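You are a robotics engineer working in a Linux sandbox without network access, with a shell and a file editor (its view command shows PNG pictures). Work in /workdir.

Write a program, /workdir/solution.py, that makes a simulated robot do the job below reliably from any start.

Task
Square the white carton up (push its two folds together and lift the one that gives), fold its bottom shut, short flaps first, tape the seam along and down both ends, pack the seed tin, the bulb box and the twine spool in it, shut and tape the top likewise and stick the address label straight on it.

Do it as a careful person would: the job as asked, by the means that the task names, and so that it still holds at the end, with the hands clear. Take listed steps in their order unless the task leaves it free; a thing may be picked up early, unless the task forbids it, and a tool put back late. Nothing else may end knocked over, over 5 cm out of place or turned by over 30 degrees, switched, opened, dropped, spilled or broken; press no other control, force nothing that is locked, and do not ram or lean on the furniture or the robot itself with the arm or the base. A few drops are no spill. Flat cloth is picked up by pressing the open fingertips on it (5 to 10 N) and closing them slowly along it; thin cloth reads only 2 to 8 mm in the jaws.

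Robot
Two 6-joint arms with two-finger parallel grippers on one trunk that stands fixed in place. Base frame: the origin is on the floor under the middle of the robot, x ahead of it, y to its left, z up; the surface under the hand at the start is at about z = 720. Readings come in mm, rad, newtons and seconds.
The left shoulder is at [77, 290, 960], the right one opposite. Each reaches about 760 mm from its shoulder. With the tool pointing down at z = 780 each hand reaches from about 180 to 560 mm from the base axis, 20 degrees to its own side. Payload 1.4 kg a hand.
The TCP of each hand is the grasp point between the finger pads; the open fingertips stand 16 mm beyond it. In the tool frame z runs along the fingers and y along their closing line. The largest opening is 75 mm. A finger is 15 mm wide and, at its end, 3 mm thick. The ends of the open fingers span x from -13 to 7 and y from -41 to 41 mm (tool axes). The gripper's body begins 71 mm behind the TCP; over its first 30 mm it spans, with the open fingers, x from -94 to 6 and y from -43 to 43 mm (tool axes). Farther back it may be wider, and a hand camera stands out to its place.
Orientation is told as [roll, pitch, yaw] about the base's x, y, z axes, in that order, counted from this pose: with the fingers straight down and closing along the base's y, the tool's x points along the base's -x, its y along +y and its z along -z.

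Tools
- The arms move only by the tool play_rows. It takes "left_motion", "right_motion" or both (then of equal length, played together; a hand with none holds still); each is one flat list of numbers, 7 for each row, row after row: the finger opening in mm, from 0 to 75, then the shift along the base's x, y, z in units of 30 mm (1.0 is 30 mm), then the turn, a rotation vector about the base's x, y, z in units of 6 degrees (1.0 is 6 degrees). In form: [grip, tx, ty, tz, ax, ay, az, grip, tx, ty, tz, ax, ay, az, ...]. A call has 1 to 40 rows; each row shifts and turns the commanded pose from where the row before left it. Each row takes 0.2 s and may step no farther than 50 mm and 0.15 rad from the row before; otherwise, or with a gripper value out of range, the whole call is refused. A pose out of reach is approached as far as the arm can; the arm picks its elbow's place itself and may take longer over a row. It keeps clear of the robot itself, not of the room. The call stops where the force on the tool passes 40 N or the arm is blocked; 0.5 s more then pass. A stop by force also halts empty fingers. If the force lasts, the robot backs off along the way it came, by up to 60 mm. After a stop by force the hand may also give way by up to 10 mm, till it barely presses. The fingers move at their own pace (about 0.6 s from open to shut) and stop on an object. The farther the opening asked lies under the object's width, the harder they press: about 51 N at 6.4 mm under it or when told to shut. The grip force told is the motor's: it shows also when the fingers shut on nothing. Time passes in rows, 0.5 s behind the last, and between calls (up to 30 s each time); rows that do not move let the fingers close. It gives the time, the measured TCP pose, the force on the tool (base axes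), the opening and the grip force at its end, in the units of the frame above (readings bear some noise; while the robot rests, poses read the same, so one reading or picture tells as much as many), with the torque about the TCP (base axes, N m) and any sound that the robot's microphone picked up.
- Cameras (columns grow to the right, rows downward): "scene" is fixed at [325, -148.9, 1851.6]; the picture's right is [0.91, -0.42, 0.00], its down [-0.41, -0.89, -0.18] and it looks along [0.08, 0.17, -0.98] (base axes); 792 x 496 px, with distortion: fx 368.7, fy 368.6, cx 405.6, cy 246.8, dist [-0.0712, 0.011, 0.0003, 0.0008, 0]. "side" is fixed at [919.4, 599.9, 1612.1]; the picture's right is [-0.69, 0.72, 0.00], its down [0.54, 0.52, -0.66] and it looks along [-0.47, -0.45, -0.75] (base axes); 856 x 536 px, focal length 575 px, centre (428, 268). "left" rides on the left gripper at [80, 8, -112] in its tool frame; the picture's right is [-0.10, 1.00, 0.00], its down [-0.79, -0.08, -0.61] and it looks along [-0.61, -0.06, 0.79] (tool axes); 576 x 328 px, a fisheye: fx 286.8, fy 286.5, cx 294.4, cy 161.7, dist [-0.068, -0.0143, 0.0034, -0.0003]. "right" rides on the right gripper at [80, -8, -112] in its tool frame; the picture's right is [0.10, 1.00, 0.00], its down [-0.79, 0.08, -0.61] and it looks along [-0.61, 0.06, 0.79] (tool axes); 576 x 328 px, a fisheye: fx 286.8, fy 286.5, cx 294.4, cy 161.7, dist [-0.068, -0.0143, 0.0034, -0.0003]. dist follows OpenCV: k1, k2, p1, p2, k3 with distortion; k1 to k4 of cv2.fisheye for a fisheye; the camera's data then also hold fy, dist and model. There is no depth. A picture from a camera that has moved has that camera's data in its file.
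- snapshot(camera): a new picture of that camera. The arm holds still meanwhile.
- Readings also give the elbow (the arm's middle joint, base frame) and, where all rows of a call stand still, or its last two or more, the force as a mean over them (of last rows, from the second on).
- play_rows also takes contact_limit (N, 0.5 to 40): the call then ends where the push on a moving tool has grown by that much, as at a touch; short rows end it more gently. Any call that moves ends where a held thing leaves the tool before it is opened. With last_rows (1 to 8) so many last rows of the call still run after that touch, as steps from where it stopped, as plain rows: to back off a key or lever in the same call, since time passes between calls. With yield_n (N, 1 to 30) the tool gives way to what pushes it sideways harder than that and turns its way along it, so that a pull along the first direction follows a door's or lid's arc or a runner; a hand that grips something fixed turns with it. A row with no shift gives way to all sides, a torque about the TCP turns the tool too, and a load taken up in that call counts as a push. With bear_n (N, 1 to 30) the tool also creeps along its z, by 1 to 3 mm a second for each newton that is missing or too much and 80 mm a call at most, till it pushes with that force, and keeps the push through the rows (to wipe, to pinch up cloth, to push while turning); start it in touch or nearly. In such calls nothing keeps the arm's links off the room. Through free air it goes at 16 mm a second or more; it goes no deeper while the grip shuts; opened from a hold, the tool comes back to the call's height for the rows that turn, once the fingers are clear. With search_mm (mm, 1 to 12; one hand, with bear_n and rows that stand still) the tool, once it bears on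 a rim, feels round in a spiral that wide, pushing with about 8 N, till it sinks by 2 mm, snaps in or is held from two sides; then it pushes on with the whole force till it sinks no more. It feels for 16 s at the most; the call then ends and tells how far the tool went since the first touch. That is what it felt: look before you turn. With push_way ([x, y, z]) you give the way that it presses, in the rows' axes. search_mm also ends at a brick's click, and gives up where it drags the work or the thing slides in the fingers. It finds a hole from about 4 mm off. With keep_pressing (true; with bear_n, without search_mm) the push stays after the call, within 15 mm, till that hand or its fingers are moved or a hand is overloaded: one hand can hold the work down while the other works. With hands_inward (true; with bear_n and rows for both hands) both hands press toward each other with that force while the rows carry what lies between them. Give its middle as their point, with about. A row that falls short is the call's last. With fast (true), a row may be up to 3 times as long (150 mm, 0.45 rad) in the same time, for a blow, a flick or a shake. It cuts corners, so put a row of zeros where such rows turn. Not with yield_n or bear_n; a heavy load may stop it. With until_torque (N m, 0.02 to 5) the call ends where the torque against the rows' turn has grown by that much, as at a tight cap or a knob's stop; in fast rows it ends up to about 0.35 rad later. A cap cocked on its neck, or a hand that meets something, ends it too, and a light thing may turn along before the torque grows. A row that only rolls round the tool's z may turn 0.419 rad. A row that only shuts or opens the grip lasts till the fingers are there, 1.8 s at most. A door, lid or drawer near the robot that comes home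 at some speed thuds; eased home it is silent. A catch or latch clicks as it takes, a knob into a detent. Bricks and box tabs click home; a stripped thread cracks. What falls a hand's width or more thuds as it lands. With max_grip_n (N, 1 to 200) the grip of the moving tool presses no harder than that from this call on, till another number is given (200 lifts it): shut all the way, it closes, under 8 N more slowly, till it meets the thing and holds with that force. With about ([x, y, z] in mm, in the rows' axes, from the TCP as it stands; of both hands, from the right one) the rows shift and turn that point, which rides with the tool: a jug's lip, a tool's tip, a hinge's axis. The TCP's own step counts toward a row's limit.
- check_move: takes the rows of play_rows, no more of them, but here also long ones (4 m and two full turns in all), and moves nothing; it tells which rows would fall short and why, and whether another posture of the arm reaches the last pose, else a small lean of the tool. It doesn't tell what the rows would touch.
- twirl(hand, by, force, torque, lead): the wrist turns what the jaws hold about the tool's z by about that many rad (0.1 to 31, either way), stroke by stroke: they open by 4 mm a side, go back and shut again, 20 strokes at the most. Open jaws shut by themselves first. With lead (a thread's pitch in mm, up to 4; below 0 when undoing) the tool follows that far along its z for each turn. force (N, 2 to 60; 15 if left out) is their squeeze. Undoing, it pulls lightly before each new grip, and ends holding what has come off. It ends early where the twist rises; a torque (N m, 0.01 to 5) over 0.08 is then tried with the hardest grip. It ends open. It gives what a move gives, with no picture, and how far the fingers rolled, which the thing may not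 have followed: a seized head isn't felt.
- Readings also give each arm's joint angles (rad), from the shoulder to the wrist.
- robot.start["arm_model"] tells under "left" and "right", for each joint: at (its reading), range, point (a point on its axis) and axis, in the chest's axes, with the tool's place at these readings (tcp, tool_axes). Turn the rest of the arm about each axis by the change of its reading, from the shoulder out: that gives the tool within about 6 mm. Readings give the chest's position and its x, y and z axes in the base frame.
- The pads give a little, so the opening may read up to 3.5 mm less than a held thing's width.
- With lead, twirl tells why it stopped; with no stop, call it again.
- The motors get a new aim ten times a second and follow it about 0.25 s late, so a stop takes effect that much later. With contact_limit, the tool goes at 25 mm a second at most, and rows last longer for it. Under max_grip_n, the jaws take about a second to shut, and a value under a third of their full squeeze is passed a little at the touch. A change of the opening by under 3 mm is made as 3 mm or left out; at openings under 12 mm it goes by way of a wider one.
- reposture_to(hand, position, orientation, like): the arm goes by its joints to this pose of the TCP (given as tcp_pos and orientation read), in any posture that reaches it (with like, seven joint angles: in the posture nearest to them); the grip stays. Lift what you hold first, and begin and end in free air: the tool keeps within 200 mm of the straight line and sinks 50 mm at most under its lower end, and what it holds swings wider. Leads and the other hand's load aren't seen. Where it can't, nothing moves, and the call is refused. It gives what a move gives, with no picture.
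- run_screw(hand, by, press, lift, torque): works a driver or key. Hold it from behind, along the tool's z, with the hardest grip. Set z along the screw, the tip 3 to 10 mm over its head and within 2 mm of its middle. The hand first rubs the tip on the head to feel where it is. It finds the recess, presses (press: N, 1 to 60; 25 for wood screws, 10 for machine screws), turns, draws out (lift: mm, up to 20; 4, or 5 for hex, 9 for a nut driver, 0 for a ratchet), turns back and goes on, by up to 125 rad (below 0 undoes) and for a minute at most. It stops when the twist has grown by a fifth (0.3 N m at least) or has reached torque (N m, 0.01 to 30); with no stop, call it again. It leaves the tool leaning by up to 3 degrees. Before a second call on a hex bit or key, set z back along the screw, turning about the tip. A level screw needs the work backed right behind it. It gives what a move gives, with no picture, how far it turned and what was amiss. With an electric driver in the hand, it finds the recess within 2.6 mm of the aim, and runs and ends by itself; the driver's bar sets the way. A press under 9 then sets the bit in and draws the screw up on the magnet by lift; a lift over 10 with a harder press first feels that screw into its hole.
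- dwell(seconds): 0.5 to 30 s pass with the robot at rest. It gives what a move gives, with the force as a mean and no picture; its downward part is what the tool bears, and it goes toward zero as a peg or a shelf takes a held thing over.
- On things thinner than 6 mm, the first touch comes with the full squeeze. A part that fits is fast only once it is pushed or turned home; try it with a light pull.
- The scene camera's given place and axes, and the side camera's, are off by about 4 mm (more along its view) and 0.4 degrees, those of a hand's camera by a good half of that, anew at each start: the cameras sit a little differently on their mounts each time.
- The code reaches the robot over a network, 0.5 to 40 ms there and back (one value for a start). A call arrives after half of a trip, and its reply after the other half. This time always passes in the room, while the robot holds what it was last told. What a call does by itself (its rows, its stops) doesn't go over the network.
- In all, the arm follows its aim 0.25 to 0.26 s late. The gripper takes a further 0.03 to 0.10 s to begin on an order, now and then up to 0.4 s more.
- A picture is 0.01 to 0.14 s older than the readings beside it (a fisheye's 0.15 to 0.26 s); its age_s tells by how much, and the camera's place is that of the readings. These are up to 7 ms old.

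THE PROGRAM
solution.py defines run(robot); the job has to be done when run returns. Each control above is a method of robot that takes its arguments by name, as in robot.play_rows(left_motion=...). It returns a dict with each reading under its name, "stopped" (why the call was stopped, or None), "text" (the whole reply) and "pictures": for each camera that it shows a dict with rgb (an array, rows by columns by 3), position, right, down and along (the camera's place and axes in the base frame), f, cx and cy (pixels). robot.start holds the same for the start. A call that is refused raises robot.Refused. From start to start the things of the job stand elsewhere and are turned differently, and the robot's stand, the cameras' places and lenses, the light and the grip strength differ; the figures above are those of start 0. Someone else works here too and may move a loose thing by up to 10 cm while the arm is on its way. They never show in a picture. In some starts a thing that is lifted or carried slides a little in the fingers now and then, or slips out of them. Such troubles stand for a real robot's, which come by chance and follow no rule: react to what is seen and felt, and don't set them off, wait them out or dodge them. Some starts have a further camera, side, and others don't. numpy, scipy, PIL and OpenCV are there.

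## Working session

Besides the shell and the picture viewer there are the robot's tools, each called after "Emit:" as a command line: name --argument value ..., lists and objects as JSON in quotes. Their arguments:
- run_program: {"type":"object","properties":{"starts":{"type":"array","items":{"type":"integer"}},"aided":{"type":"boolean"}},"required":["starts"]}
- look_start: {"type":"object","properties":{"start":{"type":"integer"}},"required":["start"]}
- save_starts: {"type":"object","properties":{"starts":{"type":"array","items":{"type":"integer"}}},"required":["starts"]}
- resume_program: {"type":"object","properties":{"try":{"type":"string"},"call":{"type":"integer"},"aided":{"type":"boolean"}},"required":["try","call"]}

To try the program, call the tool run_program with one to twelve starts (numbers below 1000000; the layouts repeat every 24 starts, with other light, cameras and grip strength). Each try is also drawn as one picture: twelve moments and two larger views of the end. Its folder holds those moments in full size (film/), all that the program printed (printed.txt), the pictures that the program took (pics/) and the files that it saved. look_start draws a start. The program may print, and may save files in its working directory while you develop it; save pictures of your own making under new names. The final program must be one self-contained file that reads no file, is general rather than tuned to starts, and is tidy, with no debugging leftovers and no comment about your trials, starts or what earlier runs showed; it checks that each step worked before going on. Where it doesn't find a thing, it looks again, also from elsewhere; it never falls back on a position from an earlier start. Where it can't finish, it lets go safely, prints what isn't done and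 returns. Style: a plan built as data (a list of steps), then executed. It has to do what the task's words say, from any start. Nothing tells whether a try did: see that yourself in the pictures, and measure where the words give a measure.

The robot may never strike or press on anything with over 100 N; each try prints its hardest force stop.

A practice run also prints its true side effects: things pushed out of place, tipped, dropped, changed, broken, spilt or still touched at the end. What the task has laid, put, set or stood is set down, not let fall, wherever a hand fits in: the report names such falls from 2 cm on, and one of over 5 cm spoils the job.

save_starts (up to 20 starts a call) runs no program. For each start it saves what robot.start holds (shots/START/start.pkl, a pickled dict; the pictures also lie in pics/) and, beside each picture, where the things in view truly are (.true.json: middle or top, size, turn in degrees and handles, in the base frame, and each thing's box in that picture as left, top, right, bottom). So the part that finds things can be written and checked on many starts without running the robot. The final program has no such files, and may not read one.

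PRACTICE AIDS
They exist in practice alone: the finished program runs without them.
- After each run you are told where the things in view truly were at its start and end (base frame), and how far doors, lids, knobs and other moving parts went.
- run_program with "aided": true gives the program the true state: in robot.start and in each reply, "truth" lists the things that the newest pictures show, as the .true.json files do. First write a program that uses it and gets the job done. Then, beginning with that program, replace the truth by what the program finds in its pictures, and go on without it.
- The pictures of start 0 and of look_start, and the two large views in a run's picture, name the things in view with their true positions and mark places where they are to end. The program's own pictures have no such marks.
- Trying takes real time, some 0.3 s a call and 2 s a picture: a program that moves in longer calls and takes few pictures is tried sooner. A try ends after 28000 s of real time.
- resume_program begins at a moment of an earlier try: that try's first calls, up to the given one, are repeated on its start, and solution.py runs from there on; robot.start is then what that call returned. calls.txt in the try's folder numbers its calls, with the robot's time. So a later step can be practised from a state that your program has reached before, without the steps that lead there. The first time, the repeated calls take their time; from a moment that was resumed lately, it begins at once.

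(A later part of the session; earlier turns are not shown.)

```bash
cd /workdir/dev/src && sed -n 285,570p 55_steps*
```

```text
        self.ready_gun(CARRYING)
        self.grip_gun(CARRYING)
        self.lift(self.left, GUN, CARRYING)
        blocks = self.around() + (self.carton.panels() if self.carton else [])
        home = self.left.choose([shift(y=y) @ self.homes[GUN] for y in (0, 15, 30)],
                                lambda p: [p @ CARRYING], 50, blocks, 10)
        self.set_down(self.left, GUN, home, CARRYING)
        self.park()
        if not close(self.homes[GUN] @ shift(-141, 50), self.see(GUN) @ shift(-141, 50), 42, 20):
            raise Failed("the tape gun is not back in its place")

    # ---- opening the carton

    def slide(self, start, end, spots, height, inward, tilt, force, above=70.0):
        """Slide what lies at one pose to another, with the shut fingertips pressed on two spots of it."""
        def hands(part, up=0.0, press=0.0, drag=0.0):
            here, ahead = between(start, end, part), between(start, end, part + 0.01)
            return {arm: Order(tool(carry(here, spot) + (height + up) * Z, -arm.side * inward, tilt), 0,
                               press * (drag * unit(carry(ahead, spot) - carry(here, spot)) - Z))
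                    for arm, spot in zip(self.arms, spots)}
        self.go(hands(0, above))
        self.move({**hands(0, 15), "speed": 70}, {**hands(0, -2), "speed": 25}, {**hands(0, 0, force), "rows": 3})
        beyond = 1 + 6 / norm(carry(end, spots) - carry(start, spots), axis=1).max()
        self.move(*(hands(part, 0, force, 0.35) for part in np.linspace(0.01, beyond, 5)), speed=40)
        self.move(hands(1), hands(1, 60))
        self.park()

    def place_flat(self):
        """Slide the lying carton to where both hands can open it; if it is a little open, that presses it flat."""
        rim = np.c_[FLAT_POINTS[~FLAT_LINES], np.zeros((~FLAT_LINES).sum())]
        for stroke in range(7):
            flat, corner = self.see_lying()
            if close(flat, self.flat_goal, 12 + 2 * stroke + corner / 2, 4 + stroke / 2):
                return flat, corner
            turn = np.clip(difference(flat, self.flat_goal)[5], -55, 55)

            def room(*poses):
                return min(gap(moved(between(a, b, part), rim), self.around())
                           for a, b in zip(poses, poses[1:]) for part in np.linspace(0.1, 1, 10))
            yaw, goal = bearing(flat[:, 0]), self.flat_goal[:2, 3]
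            ends = [on_table(x, y, yaw + part * turn) for part in (1, 0.3) for x, y in
                    [goal, *product((500, 470, 440), goal[1] + np.array([0, 30, -30, 60]))]]
            end = max(ends, key=lambda pose: min(12, room(flat, pose, self.flat_goal)))
            spots = [carry(rz(-yaw - difference(flat, end)[5] / 2), [0, 95 * arm.side, 0]) for arm in self.arms]
            self.flat, self.carton = between(flat, end, 0.7), None
            self.slide(flat, end, spots, 8, 28, 25, 4 + stroke / 2, 70 + WIDTH * sin(corner))
        raise Failed("the flat carton would not slide to its place")

    def pin_down(self, flat):
        """Slip the left fingertips onto the narrow rim by which the lower layer sticks out, and press it down.

        Tell at what height they rest on the bare table.
        """
        left = self.left
        table = self.touch(left, pin(flat, -140, 0), 10)
        self.move({left: pin(flat, -140, 0)})
        hover = table + 8
        for _ in range(5):
            self.move({left: pin(flat, -160, hover + 6)}, {left: pin(flat, -154, hover)},
                      {left: pin(flat, -131, hover)}, speed=30)
            self.settle(left)
            self.move({left: pin(flat, -118, hover)}, speed=12)
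            too_low = left.tip[2] < TABLE + table + 4.3
            self.move({left: Order(pin(flat, -117, table + 3), push=-10 * Z), "rows": 4})
            if not too_low and -0.7 < left.tip[2] - TABLE - table < 5.5:
                return TABLE + table
            hover += 1 if left.tip[2] < TABLE + table + 5.5 else -1
            self.move({left: pin(flat, -121, hover + 8)}, speed=30)
        raise Failed("the fingers missed the rim of the lower layer")

    def square_up(self):
        """Hold the lower layer down, push the fold that gives toward the other and lift it to well past square."""
        left, right = self.arms
        flat, start = self.see_lying()
        if start > 68:
            return
        if not close(flat, self.flat_goal, 30 + start / 2, 9 + start / 6):
            flat, start = self.place_flat()
        inward = -flat[:3, 0]
        right.point = np.array([0, -35, FINGERTIP])

        def behind(back, up):
            return shift(*-back * inward + up * Z) @ hook(flat, start)

        def lifted(angle, force):
            return {right: Order(hook(flat, angle), push=force * inward), "speed": np.clip(angle, 25, 70)}
        self.go({left: Order(pin(flat, -145, 60), 0), right: Order(behind(14, 80), 70)})
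        table = self.pin_down(flat)
        self.move({right: behind(14, 8)}, {right: Order(behind(12, 1), push=-2 * Z), "rows": 4}, speed=70)
        self.move({left: Order(pin(flat, -117, 4), push=flat[:3, :3] @ (2, 2, -17)),
                   right: Order(behind(-2, 1), push=6 * inward - Z), "rows": 6})
        if left.tip[2] < table - 0.8 - self.failures / 2:
            raise Failed("the fingers slipped off the rim of the lower layer")
        forces = {7: 6, 18: 6, 32: 4, 50: 3, 72: 2, 95: 2, 117: 2, 139: 2}
        self.move(*(lifted(angle, force) for angle, force in forces.items() if angle > start))
        self.move(*(lifted(angle, 0) for angle in (123, 107, 91, 75)))
        self.move({right: shift(z=70) @ hook(flat, 72)},
                  {left: pin(flat, -135, 15), "speed": 60}, {left: pin(flat, -160, 70)})
        right.unload()
        self.carton = lying_carton(flat, 79)
        self.park()
        if self.see_lying()[1] < 68:
            raise Failed("the carton did not open")

    def grip_short_flaps(self, carton, leans):
        self.go({arm: Order(short_pinch(carton, arm, leans[arm], 48), 40) for arm in self.arms})
        self.move({arm: short_pinch(carton, arm, leans[arm]) for arm in self.arms}, speed=60)
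        self.shut(25, *self.arms)
        self.check_flaps(*self.arms)
        for arm in self.arms:
            arm.load = (self.weight / 2, Z * 100)

    @staticmethod
    def check_flaps(*arms):
        if any(not 0.8 < arm.width < 9 for arm in arms):
            raise Failed("a flap is not in the fingers")

    def bring(self, poses, leans, speed=55.0):
        legs = [{arm: short_pinch(Carton(pose), arm, leans[arm]) for arm in self.arms} for pose in poses]
        self.move(*legs, speed=speed)
        self.carton = self.carton._replace(pose=poses[-1])

    def release_short_flaps(self, pose, leans):
        for arm in self.arms:
            arm.unload()
        self.bring([pose], leans, 30)
        self.move({**{arm: Order(grip=50) for arm in self.arms}, "rows": 3},
                  {arm: short_pinch(Carton(pose), arm, leans[arm], 48) for arm in self.arms})
        self.park()

    def stand_up(self):
        """Tip the lying carton onto its top flaps, by its short bottom flaps."""
        lying = self.see_carton()
        if lying.pose[2, 2] > 0.5:
            return
        foot = lying.wall(LEFT)[:3, 3]
        start, end = on_table(*foot[:2], bearing(lying.pose[:, 0])), on_table(465, 10, 90)

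        def tipped(angle, up=6):
            return between(start, end, angle / 90) @ shift(z=76 * cos(angle) + 127 * sin(angle) + up) @ rx(angle - 90)
        leans = dict.fromkeys(self.arms, -30)
        self.grip_short_flaps(lying, leans)
        self.outcomes = [lying, Carton(tipped(90, -1), 87)]
        self.bring([tipped(angle) for angle in (0, 15, 30, 48)] + [tipped(48, 0)], leans)
        for arm in self.arms:
            leans[arm] = 20
            self.move({arm: Order(grip=25), "rows": 3}, {arm: short_pinch(Carton(tipped(48, 0)), arm, 20)}, speed=100)
            self.shut(25, arm)
        self.bring([tipped(angle) for angle in (60, 75, 90)], leans)
        self.release_short_flaps(tipped(90, -1), leans)
        if self.see_carton().pose[2, 2] < 0.5:
            raise Failed("the carton fell back on its side")

    def turn(self, place):
        """Take the standing carton to a place by its short flaps."""
        for stroke in range(6):
            carton = self.see_carton()
            goal = shift(z=carton.pose[2, 3] - TABLE) @ place
            if close(carton.pose, goal, 16 + stroke, 4 + stroke / 2):
                return
            for part in (1, 0.6, 0.35):
                way = [shift(z=6) @ between(carton.pose, goal, part * step) for step in np.linspace(0, 1, 6)]

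                def path(arm, lean):
                    return [short_pinch(Carton(pose), arm, lean, out) for pose in way for out in (0, 48)]
                leans = {arm: arm.choose((20, 32, 8, 44, -5, 55, -18, -30), lambda lean: path(arm, lean), 40,
                                         FIXED + self.around()) for arm in self.arms}
                if min(arm.ease(path(arm, leans[arm]), 40, FIXED) for arm in self.arms) > 5:
                    break
            self.grip_short_flaps(carton, leans)
            self.outcomes = [carton, carton._replace(pose=shift(z=-6) @ way[-1])]
            self.bring(way, leans)
            self.release_short_flaps(shift(z=-6) @ way[-1], leans)
        raise Failed("the carton would not come to its place")

    # ---- folding

    def roll_flap(self, arm, index, grips, peak, rest, out, midway=()):
        """Crease a flap by turning it between the finger pads, which loads the carton with no push."""
        carton, start = self.carton, self.carton.flaps[index]

        def hand(grip, angle, out=0.0):
            return pinch(carton, index, angle, *grip, out)
        grip = arm.choose(grips, lambda g: [hand(g, start, out), hand(g, start), hand(g, peak / 2), hand(g, peak),
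                                            hand(g, rest, out)], 24, FIXED + self.around(), 9)
        self.go({arm: Order(hand(grip, start, out), 40)})
        self.move({arm: hand(grip, start)}, speed=60)
        self.shut(40, arm)
        self.check_flaps(arm)
        legs = [{arm: Order(hand(grip, angle), push=-2 * Z), "speed": 65} for angle in np.linspace(start, peak, 7)[1:]]
        self.move(*legs[:4])
        if norm(arm.lag) > 17:
            self.move(*legs[2::-1], {arm: hand(grip, start)}, {arm: Order(grip=40), "rows": 3},
                      {arm: hand(grip, start, out)})
            raise Failed("a flap jams")
        self.move(*midway, *legs[4:])
        self.move({arm: hand(grip, (peak + rest) / 2)}, {arm: hand(grip, rest)}, {arm: Order(grip=22), "rows": 3},
                  {arm: hand(grip, rest, out)}, speed=85)
        self.carton = carton.folded({index: rest})

    def crease_short_flaps(self):
        self.turn(self.folding)
        for index, heading in ((RIGHT, 90), (LEFT, -90)):     # a long flap that leans inward is in the way
            if self.carton.flaps[index] > (-1.5 if self.failures else 1.5):
                self.roll_flap(self.right, index, [(0, heading, lean, 45) for lean in (25, 35, 15, 45)], -16, -3, 55)
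                self.park()
                self.see_carton()
        for index, along, heading, leans in ((FAR, -10, -90, (35, 45, 25)), (NEAR, 0, 90, (25, 35, 15))):
            if self.carton.flaps[index] < 12:
                self.roll_flap(self.left, index, [(along, heading, lean, 40) for lean in leans], 47, 22, 55)
        self.park()
        if min(self.see_carton().flaps[:4:2]) < 10:
            raise Failed("a short flap took no crease")

    def press_flaps(self, fingers, peak, rest):
        """Press creased flaps far down, so that they spring back less; the hands' pushes on the carton cancel.

        For each arm, fingers has its flap, the place along it, the hand's heading and roll, and its least tilt.
        Without a flap of its own, the left hand braces the left wall.
        """
        carton, flaps = self.see_carton(), {arm: finger[0] for arm, finger in fingers.items()}
        start, extra = min(carton.flaps[index] for index in flaps.values()), dict.fromkeys(fingers, 0.0)
        if start > rest - 8:
            return

        def hands(angle, up=0.0, share=1.0):
            orders = {}
            for arm, (index, along, turn, roll, least) in fingers.items():
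                point, push = flap_push(carton, index, angle, np.interp(angle, (55, 85), (60, 51)), along)
                hand = tool(point + up * Z, bearing(carton.pose[:, 0]) + turn, np.clip(105 - angle, least, 53), roll)
                orders[arm] = Order(hand, 0, share * (push + extra[arm] * unit(push)))
            brace = carton.wall(LEFT) @ tool((3 + up / 1.5, -5, 38 + up), 180, 60)
            return {self.left: Order(brace, 0, orders[self.right].push * [-1, -1, 0]), **orders}
        self.go(hands(start - 14, 45))
        self.move(hands(start - 14), {**hands(start + 2), "speed": 40})
        for angle in np.arange(peak, start + 6, -12)[::-1]:
            for _ in range(3):
                self.move(hands(angle), speed=40)
                behind = {arm: -arm.lag @ carton.flap(index, angle)[:3, 0] for arm, index in flaps.items()}
                extra = {arm: np.clip(extra[arm] + 0.12 * behind[arm], -2.5, 3) for arm in flaps}
                if max(behind.values()) < 6:
                    break
        self.move(*(hands(angle, share=0) for angle in (rest + 25, rest + 5, rest - 15)), hands(rest - 15, 50, 0))
        self.carton = carton.folded(dict.fromkeys(flaps.values(), rest))
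        self.park()
        if min(np.take(self.see_carton().flaps, list(flaps.values()))) < rest - 12:
            raise Failed("the flaps spring up too far")

    def press_short_flaps(self):
        self.press_flaps({self.left: (FAR, 0, 250, 15, 30), self.right: (NEAR, 0, 0, 0, 28)}, 108, 55)

    def tuck_short_flaps(self):
        """Hold both short flaps down with the open left hand, and lay the right long flap over them."""
        left, right = self.arms
        carton = self.see_carton()
        heading, (far_rest, _, near_rest) = bearing(carton.pose[:, 0]), carton.flaps[:3]
        if min(far_rest, near_rest) > 68 and carton.flaps[RIGHT] > 17:
            return

        def near(angle, up=0.0):
            point, push = flap_push(carton, NEAR, angle, 45, -5)
            return Order(tool(point + up * Z, heading + 5, 55), 0, 0.8 * push)

        def far(angle, reach=56, up=0.0):
            point, push = flap_push(carton, FAR, angle, reach, 5)
            return Order(tool(point + up * Z, heading - 90, 32) @ shift(y=-39), 75, 0.8 * push)
        left.point = np.array([0, 39, FINGERTIP])
        self.go({left: far(far_rest - 10, up=35), right: near(near_rest - 10, 35)})
        self.move({right: near(near_rest - 10)}, {right: near(72)}, {right: near(87)}, speed=50)
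        self.move({left: far(far_rest - 8)}, {left: far(68, 61)}, {left: far(79, 66)}, speed=40)
        self.settle(left, within=3)
        self.move({left: far(93, 67)}, speed=25)
        left.unload()
        self.move({right: near(70).to}, {right: shift(*-110 * carton.pose[:3, 0]) @ near(70, 30).to})
        self.glimpse({FAR: 86, NEAR: 86})
        if min(self.carton.flaps[:4:2]) < 70 or abs((inverse(carton.pose) @ self.carton.pose)[0, 3]) > 14:
            raise Failed("a short flap slipped past the fingers")
        self.carton = carton.folded({FAR: 88, NEAR: 88})
        self.roll_flap(right, RIGHT, [(-76, 90, lean, 42) for lean in (70, 64, 58)], 66, 31, 70,
                       [{left: shift(z=up) @ left.goal @ shift(z=-60)} for up in (0, 50)])
        self.park()
        flaps = self.see_carton().flaps
        if min(flaps[FAR], flaps[NEAR]) < 65 or flaps[RIGHT] < 18:
            raise Failed("the short flaps did not stay down")

    def fold_long_flaps(self):
```

```bash
cd /workdir/dev/src && cat 30_flat* 40_carton* 50_job*
```

```text
# ---------------------------------------------------------------- the flat carton, and calibration on it
# Its frame: x from the fold that stays on the table to the fold that gives, y toward the top flaps.

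def flat_features():
    """Points on the flat carton's outline and dark lines: place, outward normal, is it a line."""
    lines = [((-180, -42), (-180, 42), -X, 0), ((180.3, -45), (180.3, 45), X, 0), ((-31, -40), (-31, 40), X, 1)]
    for s in (1, -1):
        lines += [((-172, s * 122.6), (-38, s * 122.6), s * Y, 0), ((-24, s * 126.7), (172, s * 126.7), s * Y, 0),
                  ((-176.9, s * 54), (-176.9, s * 118), -X, 0), ((177, s * 56), (177, s * 122), X, 0),
                  ((-31.1, s * 56), (-31.1, s * 118), X, 1),
                  ((-170, s * 46.8), (-40, s * 46.8), Y, 1), ((-20, s * 50.7), (170, s * 50.7), Y, 1)]
    rows = []
    for start, end, normal, dark in lines:
        for x, y in np.linspace(start, end, int(norm(np.subtract(end, start)) / 7)):
            rows.append([x, y, np.interp(x, [-180, -30], [7, 12.3]), *normal, dark])
    rows = np.array(rows)
    return rows[:, :3], rows[:, 3:6], rows[:, 6] > 0


FLAT_POINTS, FLAT_NORMALS, FLAT_LINES = flat_features()
FLAT_SLOTS = FLAT_LINES & (abs(FLAT_POINTS[:, 1]) > 55)


def match_flat(picture, camera, flat, reach):
    """Where the flat carton's features show, within some pixels of where they are expected."""
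    points, outward = carry(flat, FLAT_POINTS), FLAT_NORMALS @ flat[:3, :3].T
    values, pixels, normals, usable = picture.profiles(points, np.cross(outward, Z), outward, reach + 3, camera)
    strength = np.where(FLAT_LINES[:, None], (values[:, 24:] + values[:, :-24]) / 2 - values[:, 12:-12],
                        values[:, 10:-14] - values[:, 14:-10])
    best = strength.argmax(1)
    found = usable & (strength.max(1) > 2.5) & (best > 0) & (best < strength.shape[1] - 1)
    if reach > 6 or not picture.fisheye:
        found &= ~FLAT_LINES | FLAT_SLOTS
    else:   # a cut edge that faces the camera shows its thickness
        found &= FLAT_LINES | (((camera[:3, 3] - points) * outward).sum(1) < 0) | (FLAT_NORMALS[:, 1] != 0)
    return FLAT_POINTS[found], pixels[np.arange(len(best)), best + 12][found], normals[found]


def fit_flat(picture, poses, start, reaches):
    """Fit numbers from which poses() makes the camera's and the flat carton's pose; also give the points that agree."""
    for reach in reaches:
        points, pixels, normals = match_flat(picture, *poses(start), reach)

        def misfit(x):
            camera, flat = poses(x)
            return np.r_[((picture.project(carry(flat, points), camera) - pixels) * normals).sum(1),
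                         (x - start) * reach / 300]
        fit = least_squares(misfit, start, loss="cauchy", f_scale=reach / 6, max_nfev=15)
        start = fit.x
    return fit, points[abs(fit.fun[:-len(start)]) < 0.8]


def locate_flat(picture, rescale):
    """The poses of the camera above (its distance fitted, if so asked) and of the flat carton; or None, None."""
    xs, ys = np.arange(50, 900, 4.0), np.arange(-520, 520, 4.0)
    view = picture.colours(grid(shift(z=TABLE + 10), xs, ys)).min(2).astype(np.float32)
    view = cv2.GaussianBlur(np.log(view + 20), (0, 0), 0.8)
    slopes = [cv2.Sobel(view, -1, *order) / 8 for order in ((1, 0), (0, 1))]
    damping = np.hypot(*slopes) + 0.04
    layers = [slope / damping for slope in slopes] + [np.clip(4 * (cv2.medianBlur(view, 5) - view), 0, 0.5)]
    best = (-np.inf,)
    for yaw in range(-180, 180, 2):
        cells = np.round(carry(rz(yaw), FLAT_POINTS)[:, :2] / 4).astype(int) + 56
        weights = np.c_[-carry(rz(yaw), FLAT_NORMALS)[:, :2] * ~FLAT_LINES[:, None], 3 * FLAT_SLOTS]
        score = 0
        for layer, weight in zip(layers, weights.T):
            kernel = np.zeros((113, 113), np.float32)
            np.add.at(kernel, (cells[:, 1], cells[:, 0]), weight)
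            score = score + cv2.filter2D(layer, -1, kernel)
        row, column = np.unravel_index(score.argmax(), score.shape)
        best = max(best, (score.max(), xs[column], ys[row], yaw))

    def poses(x):
        return picture.pose @ shift(z=rescale * x[3]), on_table(*x[:3])
    fit, points = fit_flat(picture, poses, np.r_[best[1:], 0], (5, 3, 2))
    in_slots = (cdist(points, FLAT_POINTS[FLAT_SLOTS]) == 0).sum()
    return poses(fit.x) if len(points) + 2.5 * in_slots > 130 else (None, None)


def find_flat(picture):
    return locate_flat(picture, False)[1]


def locate_camera(picture, flat):
    """A hand camera's true pose from its view of the flat carton, and the weight of each direction; or None."""
    best = (0, None)
    for lean in [(0, 0)] + [(x, y) for x in (-4, 0, 4) for y in (-4, 0, 4) if x or y]:
        fit, points = fit_flat(picture, lambda x: (nudged(picture.pose, x), flat), np.array([0, 0, 0, *lean, 0.0]),
                               (28, 20, 12, 8, 5, 3, 2))
        if len(points) > best[0]:
            best = len(points), fit
        if len(points) > 150:
            break
    count, fit = best
    if count < 100:
        return None
    spread = inverse(fit.jac.T @ fit.jac) + np.diag([0.6, 0.6, 0.6, 0.15, 0.15, 0.15]) ** 2
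    return nudged(picture.pose, fit.x), np.linalg.cholesky(inverse(spread)).T


def fingertip_pixels(arm, picture, backdrop):
    """Where the tips of the open fingers show against the brightest backdrop seen."""
    tips = []
    for tip in ([6, -39.3, 15], [6, 39.3, 15]):
        u, v = picture.project(tip, arm.mount).astype(int)
        patch = cv2.resize(backdrop[v - 25:v + 45, u - 30:u + 30], None, fx=4, fy=4, interpolation=cv2.INTER_CUBIC)
        labels, _ = ndimage.label(patch < np.percentile(patch, [4, 60]).mean())
        rows, columns = np.nonzero(labels == np.bincount(labels[labels > 0]).argmax())
        end = rows < rows.min() + 12
        tips.append((tip, np.array([u - 30, v - 25]) + (np.array([columns[end].mean(), rows.min()]) - 1.5) / 4))
    return tips


def calibrate(arm, views, flat):
    """Fit the arm's errors to its camera's views (picture, joint angles) of the flat carton."""
    backdrop = np.max([picture.grey for picture, _ in views], 0)
    usable = ndimage.binary_erosion(backdrop > 0.55 * np.percentile(backdrop, 85), iterations=2).astype(np.uint8)
    lens = views[0][0]
    tips = fingertip_pixels(arm, lens, backdrop)
    usual = np.array([1, 1, 1, 3, 3, 3, 12, 12, 8, 2.5, 2.5, 2.5, 0.3, 0.3, 0.3])
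    sights = []

    def misfit(errors):
        mount = nudged(arm.mount, errors[9:])
        return np.concatenate([errors / usual] + [(lens.project(tip, mount) - pixel) / 0.7 for tip, pixel in tips]
                              + [weight @ difference(seen, arm.camera_pose(bent, errors))
                                 for bent, seen, weight in sights])
    for picture, bent in views:
        picture.usable, picture.pose = usable, arm.camera_pose(bent)
        found = locate_camera(picture, flat)
        if found:
            sights.append((bent, *found))
            arm.errors = least_squares(misfit, arm.errors, loss="soft_l1", f_scale=2).x
    return len(sights) >= 5 and np.median(abs(misfit(arm.errors))) < 2
# ---------------------------------------------------------------- the opened carton

# Search grids: the steps of shift, turn, shear and flap angle, and how many of each to either side.
COARSE_GRIDS = ((8, 4, 0, 0), (17, 11, 0, 0)), ((7, 4, 0, 8), (10, 7, 0, 11))
FINE_GRIDS = ((2.5, 1.5, 3, 3), (3, 2, 2, 30)), ((1.5, 1, 2, 2), (2, 1, 2, 4)), ((0.7, 0.4, 0.7, 1), (2, 2, 1, 2))


def tape_mask(picture):
    r, g, b = balanced(picture)
    return ndimage.binary_opening((r > 1.9 * b) & (g > 1.35 * b) & (r > 0.25), np.ones((2, 2)))


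def taped(picture, face, stretch):
    """The share of a stretch of a face's x axis that is under tape, which is redder than the card beside it."""
    red, _, blue = np.moveaxis(picture.colours(grid(face, stretch, (-7, 0, 7, -55, 55))) + 8.0, 2, 0)
    return (red[:3] / blue[:3] > 1.25 * np.median(red[3:] / blue[3:])).mean()


def covered(picture, balls):
    """The pixels that some balls hide."""
    mask = np.zeros(picture.grey.shape, np.uint8)
    radii = (balls[:, 3] + 9) * picture.focal[0] / norm(balls[:, :3] - picture.pose[:3, 3], axis=1)
    for pixel, radius in zip(picture.project(balls[:, :3]).astype(int).tolist(), radii):
        cv2.circle(mask, pixel, int(radius + 1), 1, -1)
    return mask > 0


def edge_maps(picture, hidden):
    """How much each pixel speaks for (above 0) or against an edge, in twelve directions; then for a brown cut edge.

    Beside that, how much more it speaks against one by looking like the bare table.
    """
    red, _, blue = np.moveaxis(np.log(picture.rgb.astype(np.float32) + 25), 2, 0)
    unknown = hidden | ndimage.binary_dilation(ndimage.binary_erosion(tape_mask(picture)), iterations=4)
    u, v = np.meshgrid(np.arange(-6, 7), np.arange(-6, 7))
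    edges, cuts = [], []
    for angle in range(0, 180, 15):
        along, across = (u * cos(angle) + v * sin(angle)) / 2.5, v * cos(angle) - u * sin(angle)
        bell = np.exp(-(along ** 2 + across ** 2) / 2)
        step, line = (bell * (np.average(shape, weights=bell) - shape) / bell.sum() for shape in (across, across ** 2))
        edges.append(np.hypot(cv2.filter2D(blue, -1, step), cv2.filter2D(blue, -1, line)) / 0.06)
        cuts.append(cv2.filter2D(red - blue, -1, line).clip(0) / 0.035)
    strength = np.float32(edges + cuts)
    bare = ~ndimage.binary_fill_holes(ndimage.maximum_filter(balanced(picture).mean(0), 3) > 1.15)
    doubt = np.float32([bare] * 12 + [0 * bare] * 12) * 0.7 / (1 + (2 * strength) ** 2)
    return (strength / (strength + 1) - 0.22) * ~unknown, doubt * ~unknown


def rim(panel):
    """Points round a panel: each with the next 1 mm along the edge and, on a flap, one 1 mm out of the cut."""
    _, y, z = panel.half
    is_flap = 2 * z < FLAP + 1
    corners = np.array([(0, y, -z), (0, y, z), (0, -y, z), (0, -y, -z), (0, y, -z)])[:5 - is_flap]
    edges = [np.linspace(a, b, int(norm(b - a) / 12) + 2)[1:-1, None]
             + [0 * X, unit(b - a), is_flap * np.cross(unit(b - a), X)] for a, b in zip(corners, corners[1:])]
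    return carry(panel.pose, np.vstack(edges))


def in_sight(points, eye, panels):
    """Which points no panel hides from the eye."""
    seen = np.ones(len(points), bool)
    for panel in panels:
        start, end = carry(inverse(panel.pose), points), carry(inverse(panel.pose), eye)
        crossing = start + (end - start) * (start[:, :1] / (start[:, :1] - end[0]))
        seen &= (start[:, 0] * np.sign(end[0]) > -1) | (abs(crossing) > panel.half).any(1)
    return seen


def carton_edges(picture, carton, angles, searching):
    """The edge points in sight, which of them show a cut, and their weights for the body and each flap's angles."""
    panels, eye = carton.panels(), picture.pose[:3, 3]
    parts = list(enumerate(panels))[4:] + [(i, carton.flap_panel(i, a)) for i in range(4) for a in angles[i]]
    rims = [rim(panel) for _, panel in parts]
    rims = [r[in_sight(r[:, 0], eye, panels[:i] + panels[i + 1:])] for (i, _), r in zip(parts, rims)]
    rims[:8] = [np.vstack(rims[:8])]
    points, body = np.vstack(rims), len(rims[0])
    pixels = picture.project(points[:, 0])
    along = picture.project(points[:, 1]) - pixels
    # Edges that fall on the body's in the picture add little.
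    crowd = (np.exp(-cdist(pixels, pixels[:body]) ** 2 / 8) * (unit(along) @ unit(along[:body]).T) ** 4).sum(1)
    crowd[body:] = 1 + 4 * searching * crowd[body:]
    facing = ((points[:, 2] - points[:, 0]) * unit(eye - points[:, 0])).sum(1).clip(0.3) - 0.3
    weights = np.repeat(np.eye(len(rims)), [len(r) for r in rims], 0) * norm(along, axis=1, keepdims=True)
    weights = np.vstack([weights * ((1 - facing) / crowd)[:, None], 3 * (weights * facing[:, None])[facing > 0]])
    return (np.vstack([points, points[facing > 0]]), np.arange(len(weights)) >= len(points),
            np.float32(weights / norm(along, axis=1).max()))


def fit_carton(picture, maps, carton, expected, steps, counts):
    """The best-matching carton on a grid of shifts, turns and shears, each flap at its best angle; and its score."""
    shifts, turns, shears, swings = (step * np.arange(-count, count + 1) for step, count in zip(steps, counts))
    shifts = np.array([(x, y, 0) for x in shifts for y in shifts])
    maps = ndimage.maximum_filter(maps, (1, 3, 3)) if steps[0] > 4 else maps
    angles = [np.unique([SHUT] if angle == SHUT else np.clip(angle + swings, -4, 89)) for angle in carton.flaps[:4]]
    best = (-np.inf,)
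    for shear in shears:
        sheared = carton.sheared(carton.corner + shear)
        edges, cut, weights = carton_edges(picture, sheared, angles, swings.max() > 20)
        for turn in turns:
            pose = nudged(sheared.pose, np.array([0, 0, 0, 0, 0, turn]))
            points = carry(pose @ inverse(sheared.pose), edges)
            direction = np.round(bearing(np.diff(picture.project(points), axis=1)[:, 0].T) / 15) % 12
            pixels = picture.project(points[:, 0] + shifts[:, None]).clip(0, np.array(maps.shape[:0:-1]) - 1)
            pixels[..., 1] += (direction + 12 * cut) * maps.shape[1]
            scores = cv2.remap(maps.reshape(-1, maps.shape[2]), np.float32(pixels), None, cv2.INTER_LINEAR) @ weights
            body, *flaps = np.split(scores, np.cumsum([1, *map(len, angles[:3])]), 1)
            flaps = [score - np.minimum(abs(a - usual) / 16, 2)
                     for score, a, usual in zip(flaps, angles, expected.flaps)]
            total = body[:, 0] + sum(score.max(1) for score in flaps) - abs(sheared.corner - expected.corner) / 8
            total -= np.minimum(norm(shifts[:, :2] + (pose - expected.pose)[:2, 3], axis=1) / 18, 5)
            at = total.argmax()
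            if total[at] > best[0]:
                found = sheared.folded({i: float(angles[i][flaps[i][at].argmax()]) for i in range(4)})
                best = total[at], found._replace(pose=shift(*shifts[at]) @ pose)
    return best


def find_carton(picture, guesses, balls):
    """The carton in a picture from above, starting from guesses at it; or None. The balls may hide parts of it."""
    maps, doubt = edge_maps(picture, covered(picture, balls))
    fits = []
    for guess, coarse in product(guesses, COARSE_GRIDS):
        carton = fit_carton(picture, maps - doubt, guess, guess, *coarse)[1]
        fits.append((*fit_carton(picture, maps - doubt, carton, guess, *FINE_GRIDS[0]), guess))
    score, carton, guess = max(fits, key=lambda fit: fit[0])
    for fine in FINE_GRIDS[1:]:
        score, carton = fit_carton(picture, maps, carton, guess._replace(pose=carton.pose), *fine)
    return carton if score > (15 if carton.flaps[LEFT] == SHUT else 32) else None


def lying_carton(flat, corner):
    return Carton(flat @ shift(-75, 0, 1.5) @ rx(90) @ rz(180 + corner) @ shift(-WIDTH / 2) @ rz(-corner), corner)


def find_lying(picture, before, balls):
    """The flat carton's pose and None; or, if it is open to some degree, its pose if flat and the carton; or None."""
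    flat = find_flat(picture)
    if flat is not None:
        return flat, None
    carton = find_carton(picture, [lying_carton(before, corner) for corner in (79, 58, 38, 18)], balls)
    if carton is None:
        return None
    return on_table(*carton.wall(LEFT)[:2, 3], bearing(-carton.pose[:, 0])) @ shift(75), carton
# ---------------------------------------------------------------- knowing the table

# Views of the flat carton for calibration: inward heading, tilt, roll, the camera's distance.
VIEWS = ((95, 40, -5, 400), (65, 30, 35, 350), (5, 55, 125, 390), (-20, 55, 175, 300),
         (-20, 30, 15, 360), (65, 10, -65, 370), (90, 50, -165, 400), (60, 55, -120, 380))
FIXED = [block(np.eye(4), (230, 2000), (-1500, 1500), (0, TABLE)), block(np.eye(4), (-200, 153), (-360, 360), (0, 960))]
UNSURVEYED = block(np.eye(4), (230, 2000), (-1500, 1500), (TABLE, TABLE + 65))


class Bench(Rig):
    """The rig, and what is known about the things on the table."""

    def __init__(self, robot):
        super().__init__(robot)
        self.flat = self.carton = None
        self.outcomes = []      # the ways in which the carton may have come to lie since it was last seen
        self.things, self.board = {}, []

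    def around(self, *without):
        """The board and the things on the table as blocks."""
        parts = [part for name, pose in self.things.items() if name not in without for part in solids(name, pose)]
        return self.board + (parts if self.things else [UNSURVEYED])

    def obstacles(self, *without):
        """All that an arm can run into, without the named things and the numbered panels of the carton."""
        panels = self.carton.panels() if self.carton else []
        return FIXED + self.around(*without) + [panel for i, panel in enumerate(panels) if i not in without]

    def go(self, orders, speed=240.0):
        self.travel({arm: as_order(order) for arm, order in orders.items()}, self.obstacles(), speed)

    def park(self, *arms):
        away = [arm for arm in arms or self.arms if not arm.parked]
        if away:
            self.go({arm: PARKED for arm in away})
        for arm in away:
            self.anchor(arm, PARKED)

    def overviews(self):
        """Pictures from above: as things are, then with the arms out of the way on this side or that."""
        yield self.scene()
        for swing in (0, -0.5, 0.5):
            self.go({arm: PARKED + [swing, 0, 0, 0, 0, 0] for arm in self.arms})
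            yield self.scene()

    def close_views(self):
        """Pictures of the table from the hands."""
        for x, y in ((420, 480), (600, 450), (420, 250), (620, 220)):
            views = {}
            for arm in self.arms:
                target = np.array([x, arm.side * y, TABLE])
                poses = [arm.view(target, bearing(target - arm.base), tilt, 0, distance)
                         for distance in (380, 450) for tilt in (5, 20)]
                views[arm] = Order(arm.choose(poses, lambda pose: [pose], 75, self.obstacles()), 75)
            self.go(views)
            yield from self.glance(*self.arms)

    def search(self, what, finder, more=()):
        for picture in chain(self.overviews(), more):
            found = finder(picture)
            if found is not None:
                return found
        raise Failed(f"the {what} is not to be seen")

    def see_flat(self):
        self.flat = self.search("flat carton", find_flat)
        return self.flat

    def see_lying(self):
        """The pose that the lying carton would have if flat, and how far it is open."""
        self.flat, self.carton = self.search("carton", lambda picture: find_lying(picture, self.flat, self.clutter()))
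        return self.flat, self.carton.corner if self.carton else 0

    def see_carton(self):
        guesses = self.outcomes or [self.carton]
        self.carton = self.search("carton", lambda picture: find_carton(picture, guesses, self.clutter()))
        self.outcomes = []
        return self.carton

    def glimpse(self, flaps):
        """Look at the carton, whose flaps should be at these angles now, past the arms; give the picture."""
        guess, picture = self.carton.folded(flaps), self.scene()
        self.carton = find_carton(picture, [guess], self.clutter()) or guess
        return picture

    def see(self, name):
        pose = self.things[name] = self.search(name, lambda picture: find_thing(picture, name), self.close_views())
        if name == LABEL:   # its free end is toward the robot
            self.things[LABEL] = pose @ rz(0 if pose[:2, 0] @ pose[:2, 3] > 0 else 180)
            self.things[FEEDER] = self.things[LABEL] @ shift(26)
        return self.things[name]

    def clutter(self):
        """What to disregard in a picture, as balls: the arms, and the board if it could pass for the shut carton."""
        parts = [arm.shape(arm.joints, arm.grip) for arm in self.arms]
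        if self.carton and self.carton.flaps[LEFT] == SHUT:
            parts += [moved(pose, beads((-x, 15 - y, up, 15), (-x, y - 15, up, 15), 14))
                      for pose, (x, y, z) in self.board for up in np.arange(20 - z, z, 30)]
        return np.vstack(parts)

    def calibrate_arms(self):
        """Find the scene camera's distance and each arm's errors from views of the flat carton, whose size is known."""
        for arm in self.arms:
            self.anchor(arm, PARKED)
        self.scene_pose = self.search("flat carton", lambda picture: locate_flat(picture, True)[0])
        self.board = find_board(self.scene(), self.see_flat())
        for arm in self.arms:
            flat, views, stuck = self.see_flat(), [], np.zeros(6)
            for heading, tilt, roll, distance in VIEWS:
                poses = [arm.view(flat[:3, 3] + (x, 0, 10), -arm.side * heading, tilt, -arm.side * roll, distance)
                         for x in (0, 40, -30, 80)]
                poses = [pose for pose in poses if arm.ease([pose], 75, self.obstacles()) > 10]
                if poses:
                    self.go({arm: Order(poses[0], 75)})
                    views.append((*self.glance(arm), arm.bent))
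                    stuck += np.clip(arm.aim - arm.joints, -0.01, 0.01) * arm.way
            arm.friction = arm.friction + stuck / (len(views) + 4)
            self.park(arm)
            if not calibrate(arm, views, flat):
                raise Failed(f"the {arm.name} arm could not be calibrated")

    def survey(self):
        for name in (LABEL, TIN, BULBS, SPOOL, GUN):
            self.see(name)
```

```bash
cd /workdir/dev && cat pic.py d36.py && ls ../runs/108_start147 ../runs/108_start147/pics | head -80 && cat ../runs/108_start147/printed.txt && python3 d36.py 108_start147 520 100 110 1.4 4 20:32
```

```text
import sys,json,glob,pickle; sys.path.insert(0,'/workdir/dev')
from sol import *
from PIL import Image
def load(f):
    d=json.load(open(f[:-4]+'.json')); d['rgb']=np.array(Image.open(f).convert('RGB')); return Picture(d)
def scenes(run): return sorted(glob.glob(f'/workdir/runs/{run}/pics/*scene.png'),key=lambda f:int(f.split('/')[-1].split('_')[0]))
def crop(p,ctr,r=66,k=3):
    u,v=p.project(np.array(ctr,float)).astype(int); im=cv2.resize(p.rgb[v-r:v+r,u-r:u+r],None,fx=k,fy=k,interpolation=cv2.INTER_CUBIC)
    return im,(lambda P:(p.project(P)-[u-r,v-r]+.5)*k-.5)
def sheet(ims,cols=4,out='a'):
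    ims=list(ims); ims+=[ims[0]*0]*(-len(ims)%cols); Image.fromarray(np.vstack([np.hstack(ims[i:i+cols]) for i in range(0,len(ims),cols)])).save(f'/workdir/v/{out}.png')
def overlay(p,c,txt='',r=70,k=2.6):
    im,px=crop(p,c.pose[:3,3],r,k); P=c.panels()
    for i,b in enumerate(P):
        q=rim(b)[:,0]; q=q[in_sight(q,p.pose[:3,3],P[:i]+P[i+1:])]
        for u in px(q): cv2.circle(im,tuple(np.int32(u*16)),20,(255,0,0) if i<4 else (0,90,255),-1,cv2.LINE_AA,4)
    cv2.putText(im,txt,(2,12),0,.42,(255,255,0)); return im
def thaw(v):
    if isinstance(v,tuple) and v and isinstance(v[0],str) and v[0][0]=='@': return globals()[v[0][1:]](*v[1])
    if isinstance(v,dict): return {k:thaw(x) for k,x in v.items()}
    return [thaw(x) for x in v] if isinstance(v,list) else v
def state(run,i):
    s=pickle.load(open(glob.glob(f'/workdir/runs/{run}/state{i}.pkl')[0],'rb'))
    job=Job.__new__(Job); job.__dict__.update(thaw(s['job'])); job.left,job.right=job.arms=Arm('left',1),Arm('right',-1)
    for a,d in zip(job.arms,s['arms']): a.__dict__.update(d)
    job.W=s['W']; return job
def calls(run): return pickle.load(open(glob.glob(f'/workdir/runs/{run}/calls.pkl')[0],'rb'))
def hand_pics(run,job):
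    """(n, arm, Picture, bent) for every hand picture of a run"""
    fs=sorted([f for f in glob.glob(f'/workdir/runs/{run}/pics/*.png') if f.endswith(('left.png','right.png')) and not f.split('/')[-1].startswith('000')],key=lambda f:int(f.split('/')[-1].split('_')[0]))
    out=[]
    for n,name,k,r in calls(run):
        if name!='snapshot': last=r
        elif k['camera'] in('left','right'):
            a=getattr(job,k['camera']); a.joints=np.delete(last[a.name+'_joint angles'],2); a.way=np.zeros(6); out.append([n,a,None,a.bent,last[a.name+'_width']])
    for o,f in zip(out[::-1],fs[::-1]): o[2]=load(f); o[2].pose=o[1].camera_pose(o[3])
    return out
np.set_printoptions(precision=1,suppress=True,linewidth=200)
def snaps(run,cam='scene'):
    fs=sorted(glob.glob(f'/workdir/runs/{run}/pics/*{cam}.png'),key=lambda f:int(f.split('/')[-1].split('_')[0]))
    return dict(zip([c[0] for c in calls(run) if c[1]=='snapshot' and c[2]['camera']==cam][::-1],fs[::-1]))
def commands(run,side):
    """{n:(commanded joints, actual joints)}"""
    a=Arm(side,1 if side=='left' else -1); out={}; sent=None
    for n,name,k,r in calls(run):
        if name=='reposture_to' and k['hand']==side: sent=a.links(np.delete(k['like'],2))[6]
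        if name=='play_rows' and side+'_motion' in k:
            for row in np.reshape(k[side+'_motion'],(-1,7)): sent=nudged(sent,row[1:]*[30,30,30,6,6,6])
        if name!='snapshot' and sent is not None: out[n]=(a.solve(sent)[0],np.delete(r[side+'_joint angles'],2))
    return out
def fits(run): return {f['n']:{**f,'guesses':thaw(f['guesses']),'found':thaw(f['found'])} for f in pickle.load(open(f'/workdir/runs/{run}/fits.pkl','rb'))}
from pic import *
# d36.py run x y r k cols first:last[:step]
run=sys.argv[1]; x,y,r=map(int,sys.argv[2:5]); k=float(sys.argv[5]); cols=int(sys.argv[6]); sl=slice(*[int(a) if a else None for a in sys.argv[7].split(':')])
fs=scenes(run); print(len(fs),[os.path.basename(f)[:3] for f in fs] if 'os' in globals() else [f[-13:-10] for f in fs]); ims=[]
for f in fs[sl]:
    p=load(f); u,v=p.project(np.array([x,y,750.])).astype(int); big=cv2.copyMakeBorder(p.rgb,200,200,200,200,0)
    im=cv2.resize(big[v-r+200:v+r+200,u-r+200:u+r+200],None,fx=k,fy=k,interpolation=cv2.INTER_CUBIC); cv2.putText(im,f[-13:-10],(2,12),0,.42,(255,255,0)); ims.append(im)
sheet(ims,cols,sys.argv[8] if len(sys.argv)>8 else 'a')
../runs/108_start147:
calls.txt
film
film.png
pics
printed.txt
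solution.py

../runs/108_start147/pics:
000_left.json
000_left.png
000_right.json
000_right.png
000_scene.json
000_scene.png
000_side.json
000_side.png
003_scene.json
003_scene.png
004_scene.json
004_scene.png
005_scene.json
005_scene.png
006_scene.json
006_scene.png
010_left.json
010_left.png
013_left.json
013_left.png
017_left.json
017_left.png
020_left.json
020_left.png
024_left.json
024_left.png
027_left.json
027_left.png
031_left.json
031_left.png
034_left.json
034_left.png
038_scene.json
038_scene.png
042_right.json
042_right.png
045_right.json
045_right.png
049_right.json
049_right.png
053_right.json
053_right.png
057_right.json
057_right.png
060_right.json
060_right.png
064_right.json
064_right.png
067_right.json
067_right.png
071_scene.json
071_scene.png
072_scene.json
072_scene.png
073_scene.json
073_scene.png
074_scene.json
074_scene.png
075_scene.json
075_scene.png
076_scene.json
076_scene.png
077_scene.json
077_scene.png
078_scene.json
078_scene.png
079_scene.json
079_scene.png
080_scene.json
080_scene.png
105_scene.json
Trying to square the carton up: the carton did not open.
Trying to square the carton up: the carton did not open.
Trying to square the carton up: the carton is not to be seen.
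Trying to square the carton up: the carton is not to be seen.
Trying to square the carton up: the carton is not to be seen.
Trying to square the carton up: the carton is not to be seen.
Not done: square the carton up; stand it bottom up; crease the short bottom flaps; fold the short bottom flaps; tuck the short bottom flaps in; fold the long bottom flaps; tape the bottom; line the carton up; turn it over; pack the seed tin; pack the bulb box; pack the twine spool; crease the short top flaps; fold the short top flaps; tuck the short top flaps in; fold the long top flaps; tape the top; put the tape gun back; stick the label on
43 ['000', '003', '004', '005', '006', '038', '071', '072', '073', '074', '075', '076', '077', '078', '079', '080', '105', '106', '117', '118', '147', '148', '149', '159', '168', '195', '196', '197', '199', '201', '203', '212', '214', '216', '218', '226', '228', '230', '232', '240', '242', '244', '246']
```

```bash
cd /workdir/dev && python3 d36.py 108_start147 520 100 110 1.6 4 19:31 >/dev/null; sed -n 117,200p ../runs/108_start147/calls.txt | cut -c1-170
```

```text
117 192.5 s play_rows
118 196.0 s play_rows
119 198.7 s play_rows
120 205.0 s play_rows
121 205.7 s reposture_to
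122 206.4 s reposture_to
123 206.5 s snapshot
124 219.2 s snapshot
125 231.9 s snapshot
126 250.2 s play_rows
127 254.6 s play_rows
128 260.6 s play_rows
129 262.3 s play_rows
130 266.1 s play_rows
131 266.8 s reposture_to
132 267.6 s reposture_to
133 267.6 s snapshot
134 274.5 s play_rows
135 277.4 s play_rows
136 281.0 s play_rows
137 282.7 s play_rows
138 287.4 s play_rows
139 288.1 s reposture_to
140 288.8 s reposture_to
141 288.8 s snapshot
142 296.5 s play_rows
143 299.2 s play_rows
144 300.4 s play_rows
145 303.5 s play_rows
146 304.5 s dwell
147 305.4 s play_rows
148 306.4 s dwell
149 307.4 s play_rows
150 308.4 s dwell
151 309.3 s play_rows
152 310.3 s dwell
153 311.2 s play_rows
154 313.2 s play_rows
155 314.7 s play_rows
156 317.4 s play_rows
157 319.4 s play_rows
158 326.3 s play_rows
159 330.4 s play_rows
160 333.8 s play_rows
161 336.6 s play_rows
162 342.9 s play_rows
163 343.6 s reposture_to
164 344.4 s reposture_to
165 344.4 s snapshot
166 346.0 s snapshot
167 347.6 s snapshot
168 362.8 s play_rows
169 362.8 s snapshot
170 377.3 s play_rows
171 377.3 s snapshot
172 394.2 s play_rows
173 394.2 s snapshot
174 410.2 s play_rows
175 412.1 s play_rows
176 413.5 s play_rows
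177 415.4 s play_rows
178 417.1 s play_rows
179 417.8 s reposture_to
180 418.6 s reposture_to
181 418.6 s snapshot
182 434.0 s play_rows
183 434.1 s snapshot
184 449.7 s play_rows
185 449.7 s snapshot
186 466.6 s play_rows
187 466.6 s snapshot
188 481.9 s play_rows
189 483.8 s play_rows
190 485.1 s play_rows
191 487.1 s play_rows
192 488.8 s play_rows
193 489.5 s reposture_to
194 490.2 s reposture_to
195 490.2 s snapshot
196 504.4 s play_rows
197 504.4 s snapshot
198 519.0 s play_rows
199 519.0 s snapshot
200 535.3 s play_rows
```

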